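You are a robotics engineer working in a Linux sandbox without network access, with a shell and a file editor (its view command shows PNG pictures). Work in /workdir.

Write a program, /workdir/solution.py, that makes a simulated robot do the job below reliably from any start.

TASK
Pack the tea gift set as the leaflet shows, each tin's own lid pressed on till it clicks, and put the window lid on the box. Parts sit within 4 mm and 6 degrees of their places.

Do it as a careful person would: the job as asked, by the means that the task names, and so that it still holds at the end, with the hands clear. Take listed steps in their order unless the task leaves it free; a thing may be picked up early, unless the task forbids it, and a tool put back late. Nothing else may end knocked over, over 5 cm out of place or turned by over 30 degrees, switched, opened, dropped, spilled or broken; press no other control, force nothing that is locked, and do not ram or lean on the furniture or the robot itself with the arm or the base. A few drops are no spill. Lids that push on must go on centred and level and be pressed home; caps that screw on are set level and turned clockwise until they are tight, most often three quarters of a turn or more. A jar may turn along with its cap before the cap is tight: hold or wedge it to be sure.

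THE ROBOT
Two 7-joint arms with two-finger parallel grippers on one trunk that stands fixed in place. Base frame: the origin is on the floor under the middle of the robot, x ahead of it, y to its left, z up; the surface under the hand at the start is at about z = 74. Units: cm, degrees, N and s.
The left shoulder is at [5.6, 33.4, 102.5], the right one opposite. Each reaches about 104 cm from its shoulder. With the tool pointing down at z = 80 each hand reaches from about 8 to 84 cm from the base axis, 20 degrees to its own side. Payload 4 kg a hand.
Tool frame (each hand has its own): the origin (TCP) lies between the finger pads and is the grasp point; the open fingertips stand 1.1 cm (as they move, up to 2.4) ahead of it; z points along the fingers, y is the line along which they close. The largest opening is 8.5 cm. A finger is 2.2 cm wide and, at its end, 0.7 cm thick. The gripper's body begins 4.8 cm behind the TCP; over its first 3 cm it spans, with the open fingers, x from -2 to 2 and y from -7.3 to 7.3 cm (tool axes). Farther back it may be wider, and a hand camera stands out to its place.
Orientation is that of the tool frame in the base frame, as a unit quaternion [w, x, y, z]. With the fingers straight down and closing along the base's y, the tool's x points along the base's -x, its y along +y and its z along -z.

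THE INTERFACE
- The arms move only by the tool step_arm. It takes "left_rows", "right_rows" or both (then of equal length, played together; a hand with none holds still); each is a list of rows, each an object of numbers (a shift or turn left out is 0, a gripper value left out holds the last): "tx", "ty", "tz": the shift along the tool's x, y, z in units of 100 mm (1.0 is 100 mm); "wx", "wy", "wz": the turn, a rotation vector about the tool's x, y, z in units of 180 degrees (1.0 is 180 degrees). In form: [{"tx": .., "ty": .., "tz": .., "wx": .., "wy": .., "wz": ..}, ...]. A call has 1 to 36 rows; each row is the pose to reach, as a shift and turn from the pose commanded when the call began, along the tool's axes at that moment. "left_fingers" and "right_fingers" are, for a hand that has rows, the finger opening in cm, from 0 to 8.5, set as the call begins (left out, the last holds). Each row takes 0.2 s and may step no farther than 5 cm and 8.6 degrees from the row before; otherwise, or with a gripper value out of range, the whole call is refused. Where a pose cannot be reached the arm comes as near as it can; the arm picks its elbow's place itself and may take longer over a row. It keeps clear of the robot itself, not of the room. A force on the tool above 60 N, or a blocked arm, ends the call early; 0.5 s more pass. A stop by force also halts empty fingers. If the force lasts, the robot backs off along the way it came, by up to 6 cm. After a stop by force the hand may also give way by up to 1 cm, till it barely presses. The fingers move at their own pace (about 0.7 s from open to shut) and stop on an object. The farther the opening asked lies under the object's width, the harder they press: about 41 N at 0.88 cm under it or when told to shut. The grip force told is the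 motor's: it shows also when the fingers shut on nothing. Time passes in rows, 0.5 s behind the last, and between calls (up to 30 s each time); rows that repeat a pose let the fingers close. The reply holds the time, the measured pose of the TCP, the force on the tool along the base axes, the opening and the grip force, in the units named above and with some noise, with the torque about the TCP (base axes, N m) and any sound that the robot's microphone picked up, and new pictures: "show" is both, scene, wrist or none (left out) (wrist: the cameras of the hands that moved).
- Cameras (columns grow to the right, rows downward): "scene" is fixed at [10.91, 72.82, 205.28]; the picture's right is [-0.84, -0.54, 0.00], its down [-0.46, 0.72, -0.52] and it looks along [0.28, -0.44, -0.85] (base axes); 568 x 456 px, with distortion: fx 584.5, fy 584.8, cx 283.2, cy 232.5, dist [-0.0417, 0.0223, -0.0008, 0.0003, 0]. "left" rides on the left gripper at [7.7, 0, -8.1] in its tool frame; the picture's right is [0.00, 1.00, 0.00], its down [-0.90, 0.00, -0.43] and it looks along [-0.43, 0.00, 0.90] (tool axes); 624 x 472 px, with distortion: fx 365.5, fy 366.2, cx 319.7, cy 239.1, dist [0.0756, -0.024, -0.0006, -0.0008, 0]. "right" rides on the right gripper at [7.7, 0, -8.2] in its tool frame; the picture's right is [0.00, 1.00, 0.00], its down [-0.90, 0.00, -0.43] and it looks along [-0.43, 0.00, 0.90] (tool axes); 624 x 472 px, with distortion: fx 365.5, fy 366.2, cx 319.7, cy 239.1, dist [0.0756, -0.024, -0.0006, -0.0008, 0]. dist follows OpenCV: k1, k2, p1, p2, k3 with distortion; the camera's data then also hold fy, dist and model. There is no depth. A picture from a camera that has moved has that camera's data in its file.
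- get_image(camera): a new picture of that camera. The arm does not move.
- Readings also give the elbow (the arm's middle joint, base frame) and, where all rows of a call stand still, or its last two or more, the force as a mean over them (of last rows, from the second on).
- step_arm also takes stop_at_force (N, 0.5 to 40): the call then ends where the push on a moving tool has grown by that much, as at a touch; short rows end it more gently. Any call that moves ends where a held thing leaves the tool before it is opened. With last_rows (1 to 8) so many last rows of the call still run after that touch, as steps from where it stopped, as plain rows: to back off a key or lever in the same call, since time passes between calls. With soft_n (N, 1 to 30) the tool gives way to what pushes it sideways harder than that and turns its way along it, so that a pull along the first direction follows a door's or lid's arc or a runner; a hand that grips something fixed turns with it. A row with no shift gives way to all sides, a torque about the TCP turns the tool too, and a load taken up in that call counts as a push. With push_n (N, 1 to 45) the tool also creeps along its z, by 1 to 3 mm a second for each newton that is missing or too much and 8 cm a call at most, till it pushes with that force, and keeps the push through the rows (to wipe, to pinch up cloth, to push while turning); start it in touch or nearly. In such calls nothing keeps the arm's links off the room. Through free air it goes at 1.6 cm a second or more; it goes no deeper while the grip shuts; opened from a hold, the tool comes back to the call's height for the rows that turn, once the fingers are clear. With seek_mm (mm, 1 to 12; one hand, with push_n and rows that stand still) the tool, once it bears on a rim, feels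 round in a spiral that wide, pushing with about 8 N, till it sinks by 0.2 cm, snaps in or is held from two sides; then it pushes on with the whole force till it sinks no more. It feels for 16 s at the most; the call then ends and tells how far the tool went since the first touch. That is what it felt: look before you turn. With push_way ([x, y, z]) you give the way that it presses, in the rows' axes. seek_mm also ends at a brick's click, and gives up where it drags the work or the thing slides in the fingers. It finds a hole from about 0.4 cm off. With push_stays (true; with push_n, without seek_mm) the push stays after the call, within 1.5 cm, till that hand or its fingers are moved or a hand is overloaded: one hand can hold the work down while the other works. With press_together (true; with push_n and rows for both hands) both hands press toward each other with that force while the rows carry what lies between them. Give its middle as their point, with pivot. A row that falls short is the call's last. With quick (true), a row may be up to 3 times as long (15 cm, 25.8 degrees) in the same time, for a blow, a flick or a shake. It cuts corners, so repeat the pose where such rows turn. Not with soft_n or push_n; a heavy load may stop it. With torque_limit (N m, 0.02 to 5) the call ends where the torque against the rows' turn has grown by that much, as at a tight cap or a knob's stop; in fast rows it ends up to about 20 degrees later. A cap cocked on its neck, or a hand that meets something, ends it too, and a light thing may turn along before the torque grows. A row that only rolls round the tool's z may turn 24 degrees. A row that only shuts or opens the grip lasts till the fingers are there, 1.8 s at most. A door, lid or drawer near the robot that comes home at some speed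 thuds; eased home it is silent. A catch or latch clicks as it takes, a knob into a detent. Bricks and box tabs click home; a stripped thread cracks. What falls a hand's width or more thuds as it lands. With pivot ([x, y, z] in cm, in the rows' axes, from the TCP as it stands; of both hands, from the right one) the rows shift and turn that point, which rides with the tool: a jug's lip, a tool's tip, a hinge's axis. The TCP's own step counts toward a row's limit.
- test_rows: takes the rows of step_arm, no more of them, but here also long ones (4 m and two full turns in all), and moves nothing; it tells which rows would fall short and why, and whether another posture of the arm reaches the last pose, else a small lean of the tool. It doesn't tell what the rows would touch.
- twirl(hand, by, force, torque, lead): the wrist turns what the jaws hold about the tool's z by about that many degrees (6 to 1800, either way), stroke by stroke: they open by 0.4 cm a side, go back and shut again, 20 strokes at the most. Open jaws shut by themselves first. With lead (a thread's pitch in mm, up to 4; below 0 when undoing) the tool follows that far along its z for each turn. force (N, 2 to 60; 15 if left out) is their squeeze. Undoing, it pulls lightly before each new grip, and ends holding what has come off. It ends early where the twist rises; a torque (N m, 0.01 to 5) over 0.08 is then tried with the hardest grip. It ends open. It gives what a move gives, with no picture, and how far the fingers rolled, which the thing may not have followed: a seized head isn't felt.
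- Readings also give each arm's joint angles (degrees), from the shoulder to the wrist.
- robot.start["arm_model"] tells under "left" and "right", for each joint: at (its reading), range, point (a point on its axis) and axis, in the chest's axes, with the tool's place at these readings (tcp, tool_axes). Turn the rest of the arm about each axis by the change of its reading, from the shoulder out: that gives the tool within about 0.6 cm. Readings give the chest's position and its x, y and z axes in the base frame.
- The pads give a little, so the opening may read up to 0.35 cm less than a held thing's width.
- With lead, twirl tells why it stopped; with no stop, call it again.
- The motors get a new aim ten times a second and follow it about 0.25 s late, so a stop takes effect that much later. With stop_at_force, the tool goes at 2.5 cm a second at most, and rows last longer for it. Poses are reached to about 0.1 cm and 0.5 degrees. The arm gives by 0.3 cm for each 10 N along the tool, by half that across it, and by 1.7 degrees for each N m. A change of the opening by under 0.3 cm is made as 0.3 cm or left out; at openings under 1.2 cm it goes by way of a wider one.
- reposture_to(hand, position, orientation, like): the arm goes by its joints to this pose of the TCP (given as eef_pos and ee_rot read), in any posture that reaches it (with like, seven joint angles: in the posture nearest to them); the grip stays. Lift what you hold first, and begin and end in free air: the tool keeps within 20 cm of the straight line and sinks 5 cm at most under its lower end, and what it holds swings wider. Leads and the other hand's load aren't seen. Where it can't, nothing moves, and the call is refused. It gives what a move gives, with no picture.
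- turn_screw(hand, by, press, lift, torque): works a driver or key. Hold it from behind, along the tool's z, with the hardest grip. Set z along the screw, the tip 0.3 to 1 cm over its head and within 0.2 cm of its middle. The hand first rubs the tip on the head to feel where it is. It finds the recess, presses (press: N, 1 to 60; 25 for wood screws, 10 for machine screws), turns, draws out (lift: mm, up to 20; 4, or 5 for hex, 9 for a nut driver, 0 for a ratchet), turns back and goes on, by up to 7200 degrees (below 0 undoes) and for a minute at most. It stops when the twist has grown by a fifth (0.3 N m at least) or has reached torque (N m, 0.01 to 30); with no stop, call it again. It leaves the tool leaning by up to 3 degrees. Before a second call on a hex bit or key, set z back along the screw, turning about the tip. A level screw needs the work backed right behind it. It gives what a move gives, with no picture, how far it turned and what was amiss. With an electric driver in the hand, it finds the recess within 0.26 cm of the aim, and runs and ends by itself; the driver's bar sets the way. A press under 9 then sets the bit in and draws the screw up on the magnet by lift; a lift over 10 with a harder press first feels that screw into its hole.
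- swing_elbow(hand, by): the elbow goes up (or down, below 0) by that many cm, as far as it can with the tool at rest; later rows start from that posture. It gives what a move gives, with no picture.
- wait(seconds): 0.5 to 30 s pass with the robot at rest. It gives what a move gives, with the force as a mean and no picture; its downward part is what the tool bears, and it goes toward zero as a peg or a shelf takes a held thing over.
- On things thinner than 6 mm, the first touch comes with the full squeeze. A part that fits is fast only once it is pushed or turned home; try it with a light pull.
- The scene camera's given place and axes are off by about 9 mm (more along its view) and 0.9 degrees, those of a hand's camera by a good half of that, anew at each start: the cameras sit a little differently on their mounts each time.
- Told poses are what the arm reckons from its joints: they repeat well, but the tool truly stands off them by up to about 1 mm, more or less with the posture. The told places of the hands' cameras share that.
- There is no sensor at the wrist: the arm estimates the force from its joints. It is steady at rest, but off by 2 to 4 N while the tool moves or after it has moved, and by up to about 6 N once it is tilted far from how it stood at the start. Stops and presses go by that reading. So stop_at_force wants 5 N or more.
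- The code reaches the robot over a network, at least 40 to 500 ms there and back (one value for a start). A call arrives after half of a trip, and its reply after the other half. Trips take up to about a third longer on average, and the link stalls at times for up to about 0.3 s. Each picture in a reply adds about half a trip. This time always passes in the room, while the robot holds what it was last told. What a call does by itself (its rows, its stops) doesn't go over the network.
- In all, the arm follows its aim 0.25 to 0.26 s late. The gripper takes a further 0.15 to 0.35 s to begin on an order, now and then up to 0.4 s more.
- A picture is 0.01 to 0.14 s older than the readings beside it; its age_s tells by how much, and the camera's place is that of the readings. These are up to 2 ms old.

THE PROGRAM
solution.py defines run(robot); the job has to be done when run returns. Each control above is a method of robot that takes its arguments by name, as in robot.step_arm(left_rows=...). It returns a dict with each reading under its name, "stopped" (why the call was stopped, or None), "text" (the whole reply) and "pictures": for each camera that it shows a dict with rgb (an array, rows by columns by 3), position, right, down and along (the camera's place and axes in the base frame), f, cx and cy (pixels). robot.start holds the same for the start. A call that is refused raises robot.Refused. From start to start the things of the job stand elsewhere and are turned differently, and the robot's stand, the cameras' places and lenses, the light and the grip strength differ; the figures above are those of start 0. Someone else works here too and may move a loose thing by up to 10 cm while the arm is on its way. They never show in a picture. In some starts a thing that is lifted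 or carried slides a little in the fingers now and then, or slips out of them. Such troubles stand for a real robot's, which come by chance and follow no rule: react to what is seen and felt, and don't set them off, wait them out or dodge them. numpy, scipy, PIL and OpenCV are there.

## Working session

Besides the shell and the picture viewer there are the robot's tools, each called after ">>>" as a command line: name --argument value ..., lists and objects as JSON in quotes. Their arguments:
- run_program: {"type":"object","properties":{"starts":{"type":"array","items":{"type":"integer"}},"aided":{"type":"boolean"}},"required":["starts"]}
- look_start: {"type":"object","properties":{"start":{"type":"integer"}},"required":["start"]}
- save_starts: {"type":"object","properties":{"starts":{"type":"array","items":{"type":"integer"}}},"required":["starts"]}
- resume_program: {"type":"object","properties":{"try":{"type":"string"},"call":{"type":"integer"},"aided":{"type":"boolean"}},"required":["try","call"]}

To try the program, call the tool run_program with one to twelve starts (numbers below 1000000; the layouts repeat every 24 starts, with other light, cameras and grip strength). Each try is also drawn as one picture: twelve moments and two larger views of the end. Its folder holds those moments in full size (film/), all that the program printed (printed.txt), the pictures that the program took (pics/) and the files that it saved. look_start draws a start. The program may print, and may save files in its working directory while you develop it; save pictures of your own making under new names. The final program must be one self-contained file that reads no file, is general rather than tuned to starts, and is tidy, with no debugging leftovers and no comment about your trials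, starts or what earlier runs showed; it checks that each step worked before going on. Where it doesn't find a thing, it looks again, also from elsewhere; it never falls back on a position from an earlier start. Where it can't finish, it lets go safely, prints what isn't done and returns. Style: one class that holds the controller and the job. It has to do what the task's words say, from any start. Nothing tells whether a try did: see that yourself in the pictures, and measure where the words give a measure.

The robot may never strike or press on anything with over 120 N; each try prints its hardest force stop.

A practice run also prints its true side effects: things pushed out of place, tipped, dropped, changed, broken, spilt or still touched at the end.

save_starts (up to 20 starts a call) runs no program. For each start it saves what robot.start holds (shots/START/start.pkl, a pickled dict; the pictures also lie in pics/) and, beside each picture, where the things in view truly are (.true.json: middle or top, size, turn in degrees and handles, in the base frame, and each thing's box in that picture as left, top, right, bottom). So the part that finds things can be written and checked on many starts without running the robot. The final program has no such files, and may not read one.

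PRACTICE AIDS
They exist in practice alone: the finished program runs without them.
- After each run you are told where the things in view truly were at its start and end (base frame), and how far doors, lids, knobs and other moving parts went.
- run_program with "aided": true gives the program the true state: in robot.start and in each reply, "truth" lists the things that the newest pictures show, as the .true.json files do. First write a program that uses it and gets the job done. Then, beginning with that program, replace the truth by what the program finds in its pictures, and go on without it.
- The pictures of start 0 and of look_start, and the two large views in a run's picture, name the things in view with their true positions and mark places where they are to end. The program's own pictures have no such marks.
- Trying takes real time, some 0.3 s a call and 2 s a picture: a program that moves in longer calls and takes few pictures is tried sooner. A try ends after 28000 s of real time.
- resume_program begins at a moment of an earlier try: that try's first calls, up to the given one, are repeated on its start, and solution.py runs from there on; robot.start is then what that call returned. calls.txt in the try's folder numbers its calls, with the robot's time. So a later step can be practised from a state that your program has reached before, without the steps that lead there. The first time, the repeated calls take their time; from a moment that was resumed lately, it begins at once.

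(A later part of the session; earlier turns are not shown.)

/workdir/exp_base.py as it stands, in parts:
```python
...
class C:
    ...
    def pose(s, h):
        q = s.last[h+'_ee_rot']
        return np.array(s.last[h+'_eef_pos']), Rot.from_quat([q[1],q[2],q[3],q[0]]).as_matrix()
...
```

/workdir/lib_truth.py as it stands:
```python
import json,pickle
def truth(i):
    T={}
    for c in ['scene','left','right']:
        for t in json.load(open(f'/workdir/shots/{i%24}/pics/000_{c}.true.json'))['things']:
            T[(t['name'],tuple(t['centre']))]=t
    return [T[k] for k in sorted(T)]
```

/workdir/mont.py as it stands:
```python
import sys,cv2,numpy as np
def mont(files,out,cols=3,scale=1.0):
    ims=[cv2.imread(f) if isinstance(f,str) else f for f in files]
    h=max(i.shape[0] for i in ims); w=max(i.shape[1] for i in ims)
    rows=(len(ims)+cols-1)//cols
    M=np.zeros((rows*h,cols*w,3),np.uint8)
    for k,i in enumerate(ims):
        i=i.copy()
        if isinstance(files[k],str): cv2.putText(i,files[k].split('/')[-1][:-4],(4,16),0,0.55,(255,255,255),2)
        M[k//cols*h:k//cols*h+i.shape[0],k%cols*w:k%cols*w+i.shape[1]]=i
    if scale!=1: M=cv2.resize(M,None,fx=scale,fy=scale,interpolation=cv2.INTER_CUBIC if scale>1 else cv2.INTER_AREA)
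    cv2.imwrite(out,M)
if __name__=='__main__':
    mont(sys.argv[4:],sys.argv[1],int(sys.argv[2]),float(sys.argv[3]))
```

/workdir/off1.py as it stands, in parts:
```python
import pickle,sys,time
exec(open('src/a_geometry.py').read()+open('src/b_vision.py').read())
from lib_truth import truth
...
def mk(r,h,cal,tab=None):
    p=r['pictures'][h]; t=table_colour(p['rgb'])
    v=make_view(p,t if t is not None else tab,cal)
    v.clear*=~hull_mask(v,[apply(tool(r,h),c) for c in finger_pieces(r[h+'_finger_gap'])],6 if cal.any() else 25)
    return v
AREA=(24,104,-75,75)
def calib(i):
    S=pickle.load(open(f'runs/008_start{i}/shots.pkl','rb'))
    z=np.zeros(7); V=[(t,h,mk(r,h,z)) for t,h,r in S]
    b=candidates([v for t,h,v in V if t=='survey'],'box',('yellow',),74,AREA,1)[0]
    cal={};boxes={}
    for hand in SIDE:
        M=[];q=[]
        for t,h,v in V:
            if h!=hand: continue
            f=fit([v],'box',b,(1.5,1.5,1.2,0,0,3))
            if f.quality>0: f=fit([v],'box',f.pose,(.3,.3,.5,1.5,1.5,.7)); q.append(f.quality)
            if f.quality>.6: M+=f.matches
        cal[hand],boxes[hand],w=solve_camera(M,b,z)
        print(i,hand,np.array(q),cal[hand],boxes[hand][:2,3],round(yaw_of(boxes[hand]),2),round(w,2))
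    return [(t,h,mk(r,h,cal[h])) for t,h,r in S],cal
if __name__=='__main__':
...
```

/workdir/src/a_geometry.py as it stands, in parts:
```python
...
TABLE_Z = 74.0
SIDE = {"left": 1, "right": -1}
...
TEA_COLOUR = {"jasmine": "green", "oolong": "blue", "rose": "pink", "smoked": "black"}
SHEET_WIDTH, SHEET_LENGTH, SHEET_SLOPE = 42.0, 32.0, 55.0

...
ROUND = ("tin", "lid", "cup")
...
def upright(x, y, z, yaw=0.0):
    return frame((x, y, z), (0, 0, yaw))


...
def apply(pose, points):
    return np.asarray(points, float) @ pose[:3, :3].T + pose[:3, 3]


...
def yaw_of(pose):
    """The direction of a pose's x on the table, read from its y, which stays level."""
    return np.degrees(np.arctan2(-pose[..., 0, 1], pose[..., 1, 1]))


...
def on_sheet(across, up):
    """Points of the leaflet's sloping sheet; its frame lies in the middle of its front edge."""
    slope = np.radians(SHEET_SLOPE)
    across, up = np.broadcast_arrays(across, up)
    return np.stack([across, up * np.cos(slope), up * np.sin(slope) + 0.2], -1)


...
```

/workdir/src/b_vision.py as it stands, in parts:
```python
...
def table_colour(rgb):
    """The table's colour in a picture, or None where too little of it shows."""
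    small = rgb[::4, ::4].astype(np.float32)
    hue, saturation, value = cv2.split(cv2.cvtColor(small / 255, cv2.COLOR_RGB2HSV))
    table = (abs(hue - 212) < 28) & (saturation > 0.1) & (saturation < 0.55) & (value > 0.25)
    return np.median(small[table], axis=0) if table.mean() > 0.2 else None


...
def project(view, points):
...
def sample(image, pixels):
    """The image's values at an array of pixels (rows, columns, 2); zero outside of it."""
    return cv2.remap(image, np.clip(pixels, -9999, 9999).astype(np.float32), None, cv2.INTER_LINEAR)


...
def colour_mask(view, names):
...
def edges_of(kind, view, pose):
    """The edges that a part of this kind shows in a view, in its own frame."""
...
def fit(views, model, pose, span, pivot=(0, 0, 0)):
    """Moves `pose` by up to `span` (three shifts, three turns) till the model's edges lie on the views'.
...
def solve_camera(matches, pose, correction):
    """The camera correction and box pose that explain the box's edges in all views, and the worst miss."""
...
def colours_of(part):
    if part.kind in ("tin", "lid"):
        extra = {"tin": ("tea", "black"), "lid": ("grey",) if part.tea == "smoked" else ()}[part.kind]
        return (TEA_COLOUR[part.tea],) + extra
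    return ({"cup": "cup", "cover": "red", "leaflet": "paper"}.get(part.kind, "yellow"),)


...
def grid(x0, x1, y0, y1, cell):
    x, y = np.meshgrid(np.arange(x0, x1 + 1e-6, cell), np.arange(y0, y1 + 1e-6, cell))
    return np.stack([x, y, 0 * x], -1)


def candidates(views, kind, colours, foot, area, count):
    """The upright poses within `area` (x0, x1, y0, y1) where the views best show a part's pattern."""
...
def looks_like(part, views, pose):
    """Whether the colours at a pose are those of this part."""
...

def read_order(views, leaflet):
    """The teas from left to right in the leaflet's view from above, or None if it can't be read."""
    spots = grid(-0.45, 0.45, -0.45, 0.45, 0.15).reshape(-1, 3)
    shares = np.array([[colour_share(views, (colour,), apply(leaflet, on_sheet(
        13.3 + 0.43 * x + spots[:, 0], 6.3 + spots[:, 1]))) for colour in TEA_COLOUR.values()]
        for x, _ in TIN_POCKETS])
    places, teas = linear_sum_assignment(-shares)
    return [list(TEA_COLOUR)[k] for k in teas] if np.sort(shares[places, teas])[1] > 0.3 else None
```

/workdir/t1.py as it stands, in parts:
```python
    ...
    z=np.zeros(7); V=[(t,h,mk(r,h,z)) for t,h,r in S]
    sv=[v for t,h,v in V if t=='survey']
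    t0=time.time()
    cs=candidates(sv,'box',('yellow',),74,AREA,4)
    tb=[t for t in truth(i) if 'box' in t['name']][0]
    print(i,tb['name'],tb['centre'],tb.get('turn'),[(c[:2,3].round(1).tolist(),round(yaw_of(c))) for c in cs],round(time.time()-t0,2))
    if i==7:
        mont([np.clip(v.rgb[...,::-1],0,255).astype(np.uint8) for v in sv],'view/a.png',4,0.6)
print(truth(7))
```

View /workdir/view/a.png

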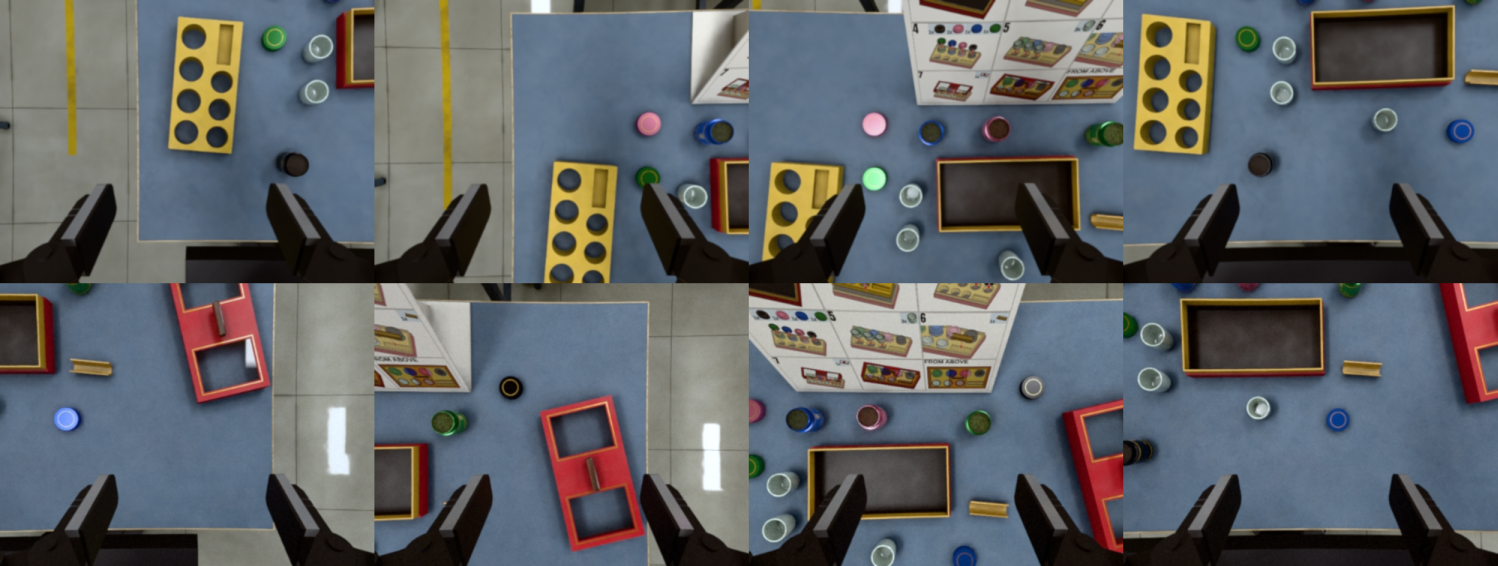

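```bash
cd /workdir; python3 - <<'EOF'
s=open('src/b_vision.py').read()
s=s.replace('''def read_order(views, leaflet):''','''def locate(part, views, area, foot=TABLE_Z):
    """The poses within `area` where the views show this part standing, the surest first."""
    span = (1, 1, 0, 0, 0, 0 if part.kind in ROUND else 5)
    fits = [fit(views, part.kind, guess, span)
            for guess in candidates(views, part.kind, colours_of(part), foot, area, 8)]
    return [found.pose for found in sorted(fits, key=lambda found: -found.quality)
            if found.quality > 0.5 and looks_like(part, views, found.pose)]


def rim_matches(views, guess):
    """The box's rim as found in each view on its own, for cameras that aren't calibrated yet."""
    matches = []
    for view in views:
        rough = fit([view], "box", guess, (1.5, 1.5, 1.2, 0, 0, 3))
        fine = fit([view], "box", rough.pose, (0.3, 0.3, 0.5, 1.5, 1.5, 0.7))
        matches += fine.matches if fine.quality > 0.7 else []
    return matches


def read_order(views, leaflet):''')
open('src/b_vision.py','w').write(s)
s=open('off1.py').read()
a=s.index("    b=candidates(");b=s.index("    return [(t,h,mk(r,h,cal[h]))")
s=s[:a]+'''    sv=[v for t,h,v in V if t=='survey']
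    cs=candidates(sv,'box',('yellow',),74,AREA,6)
    sc=[sum(len(m[1]) for m in rim_matches(sv,c)) for c in cs]
    b=cs[int(np.argmax(sc))]
    cal={};boxes={}
    for hand in SIDE:
        M=rim_matches([v for t,h,v in V if h==hand],b)
        cal[hand],boxes[hand],w=solve_camera(M,b,z)
        print(i,hand,sc,len(M),cal[hand],boxes[hand][:2,3],round(yaw_of(boxes[hand]),2),round(w,2))
'''+s[b:]
open('off1.py','w').write(s)
EOF
time python3 off1.py
cat > t2.py <<'EOF'
from off1 import *
C=pickle.load(open('cal008.pkl','rb'))
def kind_of(n):
    k={'bamboo scoop':'scoop','foam insert':'foam','tasting cup':'cup','tea set box':'box','window lid':'cover'}.get(n)
    if k: return k,None
    if n.endswith('tea tin'): return 'tin',n.split()[0]
    if n.endswith('tin lid'): return 'lid',n.split()[0]
    return 'leaflet',None
if __name__=='__main__':
  for i in C:
    S=pickle.load(open(f'runs/008_start{i}/shots.pkl','rb'))
    V=[mk(r,h,C[i][h]) for t,h,r in S if t=='survey']
    T=truth(i); out=[];t0=time.time()
    for kind,tea in [('foam',None),('cover',None),('box',None),('leaflet',None),('scoop',None),('cup',None)]+[(k,t) for k in('tin','lid') for t in TEA_COLOUR]:
        P=locate(Record(kind=kind,tea=tea),V,AREA)
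        tt=[t for t in T if kind_of(t['name'])==(kind,tea)]
        if kind=='leaflet':
            out.append(f"leaf {[(p[:2,3].round(1).tolist(),round(yaw_of(p))) for p in P[:1]]} {[(t['centre'],t['yaw']) for t in tt]} {read_order(V,P[0]) if P else None}");continue
        e=[round(float(min([norm(p[:2,3]-t['centre'][:2]) for t in tt]+[99])),1) for p in P]
        n=3 if kind=='cup' else 1
        if len(e)<n or max(e[:n])>0.25 or max(e)>1: out.append(f"{kind} {tea} {e}")
    print(i,out,round(time.time()-t0,1))
EOF
python3 t2.py
```

```text
0 left [512, 0, 0, 0, 0, 0] 7 [-0.04  0.07  0.69 -0.17  0.2  -1.26  0.07] [50.5   7.29] 0.15 0.45
0 right [512, 0, 0, 0, 0, 0] 3 [ 0.22 -0.39  0.14  0.75 -0.16 -0.06  0.04] [50.57  7.21] 0.47 0.21
1 left [935, 0, 0, 0, 0, 0] 7 [ 0.34  0.15 -0.87 -0.02 -0.39  0.05 -0.64] [57.54  3.32] 88.81 1.01
1 right [935, 0, 0, 0, 0, 0] 7 [-0.14 -0.18  0.19  0.2  -0.16 -0.46 -0.03] [57.75  3.23] 88.92 0.9
2 left [840, 0, 0, 0, 0, 0] 6 [ 0.06 -0.47 -1.11 -0.64 -0.09  0.17  0.02] [50.75  3.13] 101.4 0.54
2 right [840, 0, 0, 0, 0, 0] 7 [-0.81  0.02  0.12 -0.21  0.19  0.19 -0.34] [50.9   2.95] 101.43 0.44
3 left [516, 33, 49, 179, 57, 0] 5 [-0.23 -0.2  -0.38 -0.27 -0.06 -0.05 -0.08] [39.84 -2.42] 10.35 0.42
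3 right [516, 33, 49, 179, 57, 0] 6 [-0.15 -0.    0.29  0.39  0.14 -0.01  0.13] [39.83 -2.35] 10.14 0.83
5 left [708, 78, 0, 0, 0, 0] 7 [-0.19  0.17 -0.01 -0.18 -0.13  0.07  0.08] [46.3  11.72] -1.3 0.8
5 right [708, 78, 0, 0, 0, 0] 4 [-0.45 -0.05  0.47  0.27 -0.4  -0.15  0.17] [46.55 11.72] -1.5 0.32
7 left [0, 1032, 0, 0, 0, 0] 7 [-0.02 -0.07 -0.84 -0.68  0.09  0.2   0.14] [61.06 -0.56] 91.26 0.73
7 right [0, 1032, 0, 0, 0, 0] 7 [ 0.01 -0.31 -0.8   0.37  0.1  -0.   -0.52] [61.09 -0.7 ] 91.2 1.0
11 left [0, 847, 0, 0, 0, 89] 5 [ 0.05 -0.17 -0.1   0.1   0.32  0.09  0.09] [59.23 -4.18] 0.17 0.43
11 right [0, 847, 0, 0, 0, 89] 7 [-0.31  0.49 -0.91 -0.05  0.08 -0.22 -0.02] [59.32 -4.21] 0.16 0.73
13 left [942, 0, 0, 0, 0, 0] 7 [ 0.03 -0.45  0.02 -0.41  0.19 -0.43  0.04] [57.87  0.6 ] 90.23 0.42
13 right [942, 0, 0, 0, 0, 0] 7 [ 0.41 -0.16  0.42  0.12  0.28  0.01 -0.08] [57.68  0.63] 90.27 0.77
17 left [894, 0, 30, 0, 0, 0] 5 [-0.67  0.26 -0.68 -0.09  0.5   0.03 -0.29] [56.14 -5.22] 87.69 0.54
17 right [894, 0, 30, 0, 0, 0] 7 [-0.15  0.09  0.31  0.18  0.11 -0.35 -0.  ] [56.32 -5.1 ] 87.95 0.88
19 left [902, 0, 0, 0, 0, 0] 7 [-0.14 -0.24  1.   -0.71 -0.07 -0.11 -0.02] [58.44  7.01] 89.98 0.43
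19 right [902, 0, 0, 0, 0, 0] 5 [ 0.63 -0.95  0.14 -0.02  0.15 -0.08  0.12] [58.56  6.9 ] 89.93 0.41
21 left [798, 0, 0, 0, 0, 109] 7 [ 0.14  0.39 -0.78  0.08  0.22 -0.49 -0.04] [54.28  2.55] 10.74 0.49
21 right [798, 0, 0, 0, 0, 109] 5 [ 0.71 -0.07 -0.51 -0.31 -0.02 -0.38  0.01] [54.16  2.37] 10.76 0.38
22 left [583, 69, 32, 0, 0, 0] 6 [-0.1   0.27 -0.87  0.51  0.08 -0.47 -0.03] [40.79 -3.09] 43.18 0.44
22 right [583, 69, 32, 0, 0, 0] 6 [ 0.18  0.07  1.39 -0.11 -0.37 -0.28 -0.29] [40.86 -3.  ] 43.14 0.5
0 ['foam None [0.1, 6.5]', 'leaf [([85.5, 2.8], -91)] [] None', 'scoop None [0.3]'] 7.8
1 ['foam None [0.1, 6.6]', 'box None [0.1, 3.4]', 'leaf [([80.0, 6.7], -90)] [([89.7, 7.0, 87.3], -90.0)] None', 'tin rose [0.3]'] 8.9
2 ['foam None [0.1, 6.7]', 'box None [0.2, 3.4, 6.7, 4.4]', 'leaf [([78.1, 1.5], -91)] [] None'] 8.5
3 ['box None [0.2, 4.0, 5.0, 6.8]', 'leaf [([77.0, -2.5], -95)] [] None'] 8.8
5 ['foam None [0.2, 6.5]', 'box None [0.1, 3.9, 10.6, 7.4, 4.1]', 'leaf [] [] None'] 8.8
7 ['foam None [0.1, 6.6]', 'box None [0.0, 4.5, 4.3]', 'leaf [([80.1, -2.7], -90)] [] None'] 9.0
11 ['foam None [0.1, 6.5]', 'box None [0.1, 3.8, 4.3]', 'leaf [([85.2, -8.8], -89)] [] None', 'lid jasmine [0.2, 50.0]'] 7.5
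13 ['box None [0.1, 5.1]', 'leaf [([80.2, -0.9], -92)] [] None'] 8.7
17 ['cover None [0.3]', 'box None [0.1, 4.0, 4.1]', 'leaf [([80.2, -2.9], -90)] [] None', 'cup None [0.1, 0.1, 41.7]', 'tin rose [0.3]'] 7.9
19 ['box None [0.0, 4.0, 4.0]', 'leaf [([79.1, 7.2], -88)] [([88.7, 6.8, 87.3], -88.0)] None', 'lid jasmine [0.0, 54.9]'] 8.6
21 ['box None [0.0, 3.3, 4.3]', 'leaf [([85.1, 12.7], -90)] [] None'] 7.3
22 ['foam None [0.1, 6.6]', 'box None [0.0, 3.7, 4.4, 8.0]', 'leaf [([79.1, 4.0], -87)] [] None'] 8.4
real	0m25.439s
user	0m45.451s
sys	0m0.761s
```

```bash
cd /workdir; cat > t3.py <<'EOF'
from t2 import *
from mont import mont
def bgr(v): return np.ascontiguousarray(np.clip(v.rgb[...,::-1],0,255).astype(np.uint8))
def draw(im,v,pts,c=(0,255,0)):
    for p in project(v,pts): cv2.circle(im,(int(round(p[0]*8)),int(round(p[1]*8))),6,c,-1,cv2.LINE_AA,3)
if __name__=='__main__':
  ims=[]
  for i in (1,19,5):
    S=pickle.load(open(f'runs/008_start{i}/shots.pkl','rb'))
    V=[mk(r,h,C[i][h]) for t,h,r in S if t=='survey']
    P=candidates(V,'leaflet',('paper',),74,AREA,3)
    print([(p[:2,3].round(1).tolist(),round(yaw_of(p))) for p in P],[t for t in truth(i) if kind_of(t['name'])[0]=='leaflet'])
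    f=fit(V,'leaflet',P[0],(1,1,0,0,0,5)); print(f.quality,f.pose[:2,3],yaw_of(f.pose))
    for k in (2,6):
        im=bgr(V[k]); draw(im,V[k],apply(f.pose,edges_of('leaflet',V[k],f.pose)[:,:3])); ims.append(im[:260])
  mont(ims,'view/a.png',2,1.2)
EOF
python3 t3.py
```

```text
[([80.0, 6.5], -90), ([80.0, 10.0], -90), ([85.5, 7.0], -88)] [{'name': 'leaflet', 'centre': [89.7, 7.0, 87.3], 'size': [42.0, 19.3, 26.5], 'yaw': -90.0, 'tilt': 0, 'foot_top_z': [74.0, 100.5], 'box': [383, 391, 645, 485]}]
0.6571428571428571 [80.05  6.75] -89.98291792472192
[([79.0, 6.5], -88), ([79.0, 10.0], -90), ([78.5, 13.0], -90)] [{'name': 'leaflet', 'centre': [88.7, 6.8, 87.3], 'size': [42.0, 19.3, 26.5], 'yaw': -88.0, 'tilt': 0, 'foot_top_z': [74.0, 100.5], 'box': [372, 383, 645, 485]}]
0.6595744680851063 [79.06  7.24] -87.54081746784529
[([80.5, 7.5], -90), ([80.0, 10.5], -90), ([80.0, 14.0], -90)] []
0.4854771784232365 [80.29  7.33] -88.94276515785674
```

View /workdir/view/a.png

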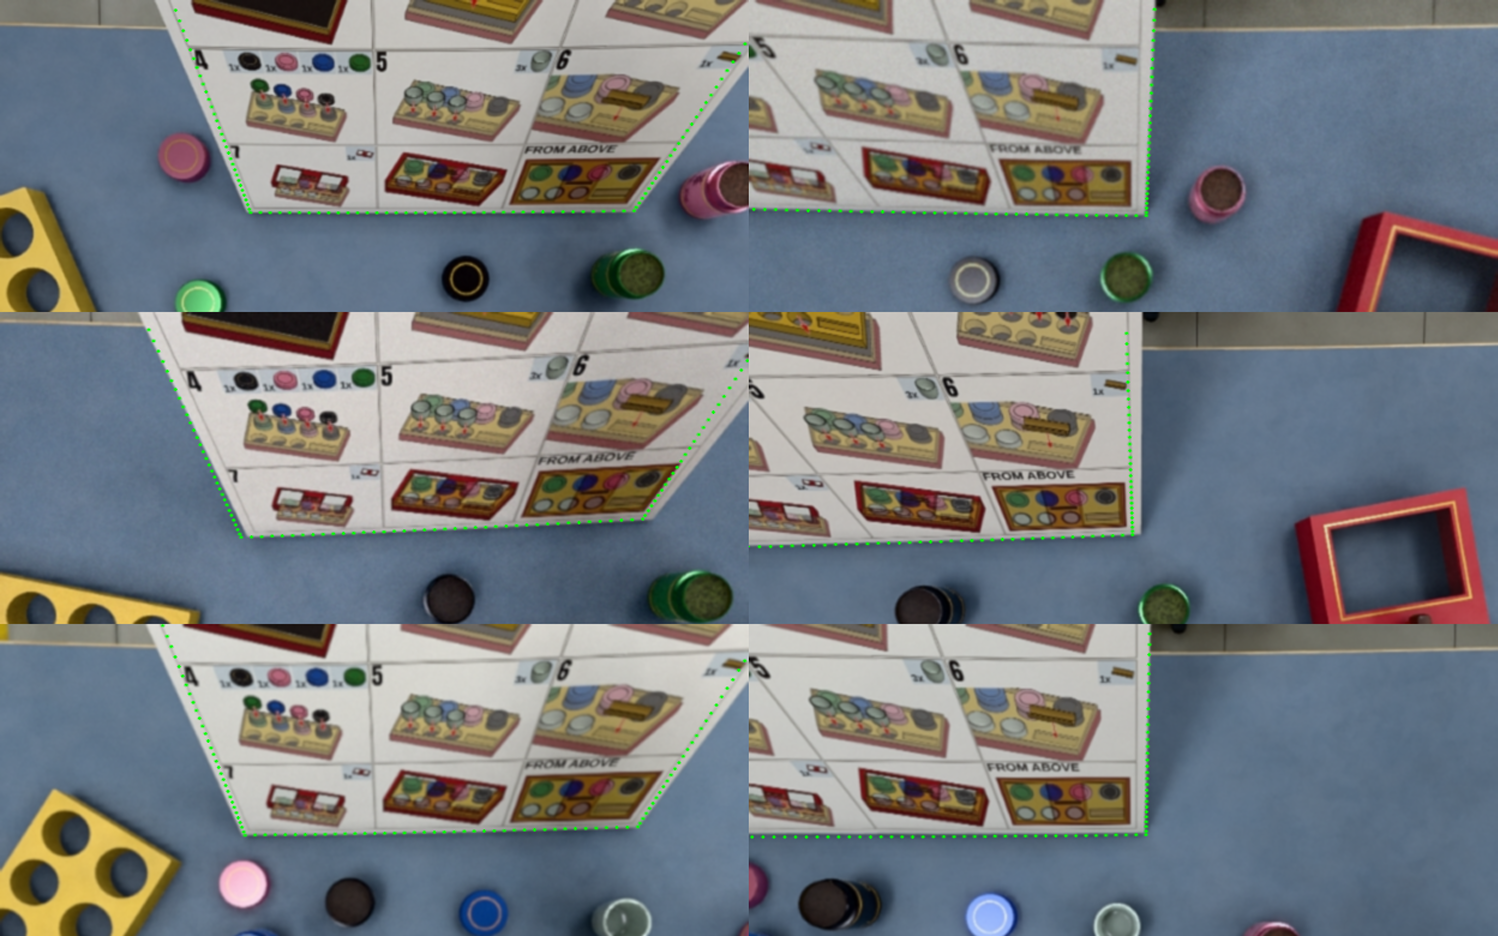

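```bash
cd /workdir; sed -i 's/SHEET_WIDTH, SHEET_LENGTH, SHEET_SLOPE = 42.0, 32.0, 55.0/SHEET_WIDTH, SHEET_LENGTH, SHEET_SLOPE = 42.0, 28.2, 70.0/' src/a_geometry.py
cat > t4.py <<'EOF'
from t3 import *
ims=[]
for i in C:
    S=pickle.load(open(f'runs/008_start{i}/shots.pkl','rb'))
    V=[mk(r,h,C[i][h]) for t,h,r in S if t=='survey']
    P=candidates(V,'leaflet',('paper',),74,AREA,3)
    f=fit(V,'leaflet',P[0],(1,1,0,0,0,5)); print(i,round(f.quality,2),f.pose[:2,3],round(yaw_of(f.pose),1))
    g=grid(5,22,0,11,0.05)
    im=sample(V[6].rgb,project(V[6],apply(f.pose,on_sheet(g[::-1,:,0],g[::-1,:,1]))))
    im=np.ascontiguousarray(np.clip(im[...,::-1],0,255).astype(np.uint8))
    for x in range(5,23): cv2.line(im,((x-5)*20,212 if x%5 else 200),((x-5)*20,220),(0,0,255),1)
    for y in range(0,12): cv2.line(im,(0,220-y*20),(8 if y%5 else 20,220-y*20),(0,0,255),1)
    ims.append(im)
mont(ims,'view/a.png',4,1)
EOF
python3 t4.py
```

```text
0 0.67 [85.49  1.97] -90.8
1 0.7 [80.07  6.89] -89.9
2 0.6 [78.06  0.9 ] -91.1
3 0.64 [77.06 -2.07] -94.5
5 0.57 [80.37  7.47] -88.7
7 0.68 [80.07 -3.08] -89.9
11 0.71 [85.21 -8.32] -88.6
13 0.61 [80.21 -1.29] -91.5
17 0.62 [80.19 -3.2 ] -89.8
19 0.68 [79.1   6.38] -87.5
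21 0.59 [85.15 12.7 ] -90.2
22 0.62 [79.11  4.3 ] -87.1
```

View /workdir/view/a.png

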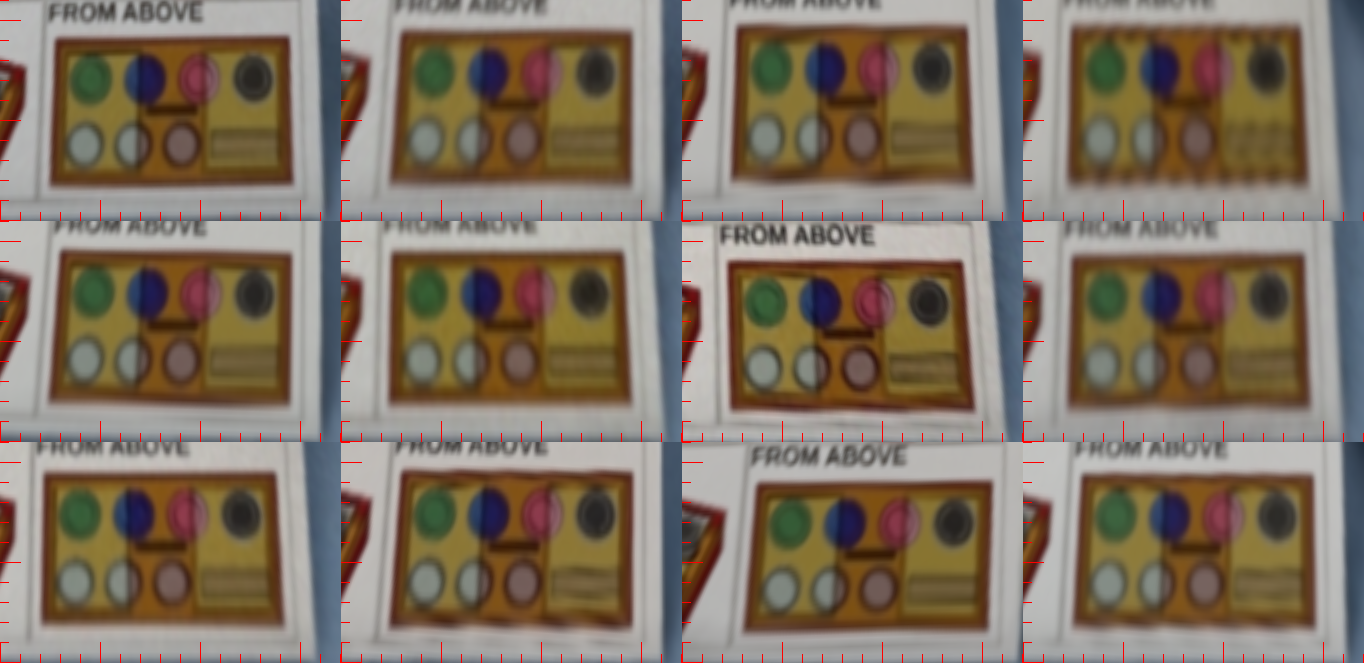

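```bash
cd /workdir; cat > t4.py <<'EOF'
import t3,t2,off1
from t3 import *
Vs={}
for i in C:
    S=pickle.load(open(f'runs/008_start{i}/shots.pkl','rb'))
    V=[mk(r,h,C[i][h]) for t,h,r in S if t=='survey'][1:7]
    P=candidates(V,'leaflet',('paper',),74,AREA,3)
    q=[]
    for sl in (62,63,64,65,66):
        off1.SHEET_SLOPE=sl
        q.append(fit(V,'leaflet',P[0],(1,1,0,0,0,5)).quality)
    off1.SHEET_SLOPE=64
    f=fit(V,'leaflet',P[0],(1,1,0,0,0,5))
    g=grid(5,22,0,11,0.05)
    out=[]
    for v in V:
        px=project(v,apply(f.pose,on_sheet(g[...,0],g[...,1])))
        m=sample(colour_mask(v,('green',)),px)*sample(v.clear,px)*(g[...,0]>7)*(g[...,0]<12)*(g[...,1]<8)*(g[...,1]>4)
        k=sample(colour_mask(v,('black',)),px)*sample(v.clear,px)*(g[...,0]>16)*(g[...,0]<19)*(g[...,1]<8)*(g[...,1]>4.5)
        if m.sum()>100: out.append((g[m>.5].mean(0)[:2],g[k>.5].mean(0)[:2] if k.sum()>20 else None))
    print(i,np.array(q),out[-1:], read_order(V,f.pose))
EOF
python3 t4.py 2>&1 | sed 's/array//g'
```

```text
0 [0.96 0.9  0.84 0.81 0.78] [(([9.32, 6.31]), ([17.64,  6.38]))] ['jasmine', 'oolong', 'rose', 'smoked']
1 [0.92 0.83 0.78 0.75 0.73] [(([9.31, 6.44]), ([17.61,  6.47]))] ['jasmine', 'oolong', 'rose', 'smoked']
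2 [0.87 0.8  0.75 0.73 0.69] [(([9.38, 6.55]), ([17.62,  6.51]))] ['jasmine', 'oolong', 'rose', 'smoked']
3 [0.91 0.82 0.75 0.72 0.72] [(([9.27, 6.47]), ([17.55,  6.44]))] ['jasmine', 'oolong', 'rose', 'smoked']
5 [0.79 0.72 0.66 0.63 0.63] [(([9.34, 6.57]), ([17.58,  6.41]))] ['jasmine', 'oolong', 'rose', 'smoked']
7 [0.84 0.81 0.77 0.77 0.76] [(([9.38, 6.47]), ([17.71,  6.48]))] ['jasmine', 'oolong', 'rose', 'smoked']
11 [0.95 0.87 0.81 0.77 0.73] [(([9.22, 6.22]), ([17.56,  6.19]))] ['jasmine', 'oolong', 'rose', 'smoked']
13 [0.85 0.77 0.71 0.72 0.7 ] [(([9.19, 6.29]), ([17.54,  6.34]))] ['jasmine', 'oolong', 'rose', 'smoked']
17 [0.85 0.74 0.7  0.67 0.67] [(([9.13, 6.41]), ([17.44,  6.44]))] ['jasmine', 'oolong', 'rose', 'smoked']
19 [0.9  0.81 0.75 0.76 0.73] [(([9.34, 6.42]), ([17.59,  6.38]))] ['jasmine', 'oolong', 'rose', 'smoked']
21 [0.84 0.74 0.68 0.64 0.63] [(([9.46, 6.19]), ([17.82,  6.27]))] ['jasmine', 'oolong', 'rose', 'smoked']
22 [0.9  0.81 0.76 0.72 0.72] [(([9.31, 6.38]), None)] ['jasmine', 'oolong', 'rose', 'smoked']
```

```bash
cd /workdir; sed -i 's/42.0, 28.2, 70.0/42.0, 29.7, 62.0/' src/a_geometry.py; sed -i 's/13.3 + 0.43 \* x + spots\[:, 0\], 6.3 + spots/13.45 + 0.42 * x + spots[:, 0], 6.1 + spots/' src/b_vision.py
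cat > t5.py <<'EOF'
from t3 import *
for i in (0,5,17):
    S=pickle.load(open(f'runs/008_start{i}/shots.pkl','rb'))
    print(i,[ (h[0],None if table_colour(r['pictures'][h]['rgb']) is None else table_colour(r['pictures'][h]['rgb']).astype(int).tolist()) for t,h,r in S])
S=pickle.load(open(f'runs/006_start4/shots.pkl','rb'))
print([ (h[0],None if table_colour(r['pictures'][h]['rgb']) is None else int(table_colour(r['pictures'][h]['rgb'])[2])) for t,h,r in S])
print([k for k in S[3][2] if k!='text'])
print([[t['yaw'] for t in truth(i) if t['name']=='tea set box'] for i in range(24)])
i=0
S=pickle.load(open(f'runs/008_start{i}/shots.pkl','rb'))
b=upright(50.5,7.3,74,0.2)
for t,h,r in S:
    v=mk(r,h,np.zeros(7)); a=fit([v],'box',b,(1.5,1.5,1.2,0,0,3)); f=fit([v],'box',a.pose,(.3,.3,.5,1.5,1.5,.7))
    v=mk(r,h,C[i][h]); g=fit([v],'box',b,(.3,.3,.3,0,0,.7))
    print(t,h,round(a.quality,2),round(f.quality,2),round(g.quality,2),[len(m[1]) for m in g.matches])
EOF
python3 t5.py
```

```text
0 [('l', [113, 126, 143]), ('l', [99, 112, 128]), ('l', [110, 124, 140]), ('l', [109, 123, 140]), ('l', [98, 111, 126]), ('l', [102, 115, 131]), ('l', [99, 112, 128]), ('r', [118, 132, 149]), ('r', [112, 126, 141]), ('r', [109, 123, 138]), ('r', [111, 125, 141]), ('r', [107, 120, 136]), ('r', [101, 113, 127]), ('r', [102, 115, 129])]
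5 [('l', [115, 134, 158]), ('l', [83, 98, 117]), ('l', [91, 107, 128]), ('l', [105, 124, 147]), ('l', [89, 105, 125]), ('l', [96, 114, 136]), ('l', [88, 105, 126]), ('r', [100, 114, 132]), ('r', [107, 123, 142]), ('r', [100, 114, 133]), ('r', [95, 109, 126]), ('r', [82, 95, 111]), ('r', [84, 97, 113]), ('r', [102, 117, 136])]
17 [('l', [113, 130, 151]), ('l', [93, 109, 127]), ('l', [92, 107, 125]), ('l', [105, 121, 142]), ('l', [84, 99, 117]), ('l', [90, 105, 124]), ('l', [86, 101, 120]), ('r', [95, 115, 139]), ('r', [89, 108, 131]), ('r', [88, 107, 130]), ('r', [85, 104, 126]), ('r', [82, 101, 123]), ('r', [82, 101, 123]), ('r', [78, 95, 116])]
[('l', 119), ('l', None), ('l', None), ('l', 136), ('l', 126), ('l', None), ('l', None), ('l', 133), ('l', 122), ('l', 116), ('l', 109), ('l', 140), ('r', 146), ('r', None), ('r', None), ('r', 138), ('r', 144), ('r', 148), ('r', 131), ('r', 157), ('r', 148), ('r', 139), ('r', None), ('r', None), ('r', 133)]
['stopped', 'time', 'left_eef_pos', 'left_ee_rot', 'left_ft_force', 'left_ft_torque', 'left_finger_gap', 'left_grip_force', 'left_joint angles', 'left_elbow', 'right_eef_pos', 'right_ee_rot', 'right_ft_force', 'right_ft_torque', 'right_finger_gap', 'right_grip_force', 'right_joint angles', 'right_elbow', "left joints allow a turn about the tool's z of", 'chest position', 'chest axes', 'truth', 'pictures']
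[[0.0], [-91.0], [101.0], [10.0], [-89.0], [179.0], [-90.0], [-89.0], [-101.0], [-90.0], [-88.0], [-180.0], [161.0], [-90.0], [-90.0], [13.0], [-81.0], [-92.0], [-90.0], [-90.0], [-167.0], [-169.0], [-137.0], [-92.0]]
survey left 1.0 1.0 1.0 [102]
survey left 1.0 1.0 1.0 [40]
survey left 0.99 0.99 1.0 [150]
survey left 1.0 1.0 1.0 [240]
box left 1.0 1.0 1.0 [223]
box left 0.99 0.99 0.99 [186]
box left 1.0 1.0 1.0 [212]
survey right 0.0 0.0 0.0 []
survey right 0.0 0.0 0.0 []
survey right 0.79 0.82 1.0 [111]
survey right 1.0 1.0 1.0 [240]
box right 1.0 1.0 1.0 [229]
box right 0.81 0.81 1.0 [207]
box right 1.0 1.0 1.0 [214]
```

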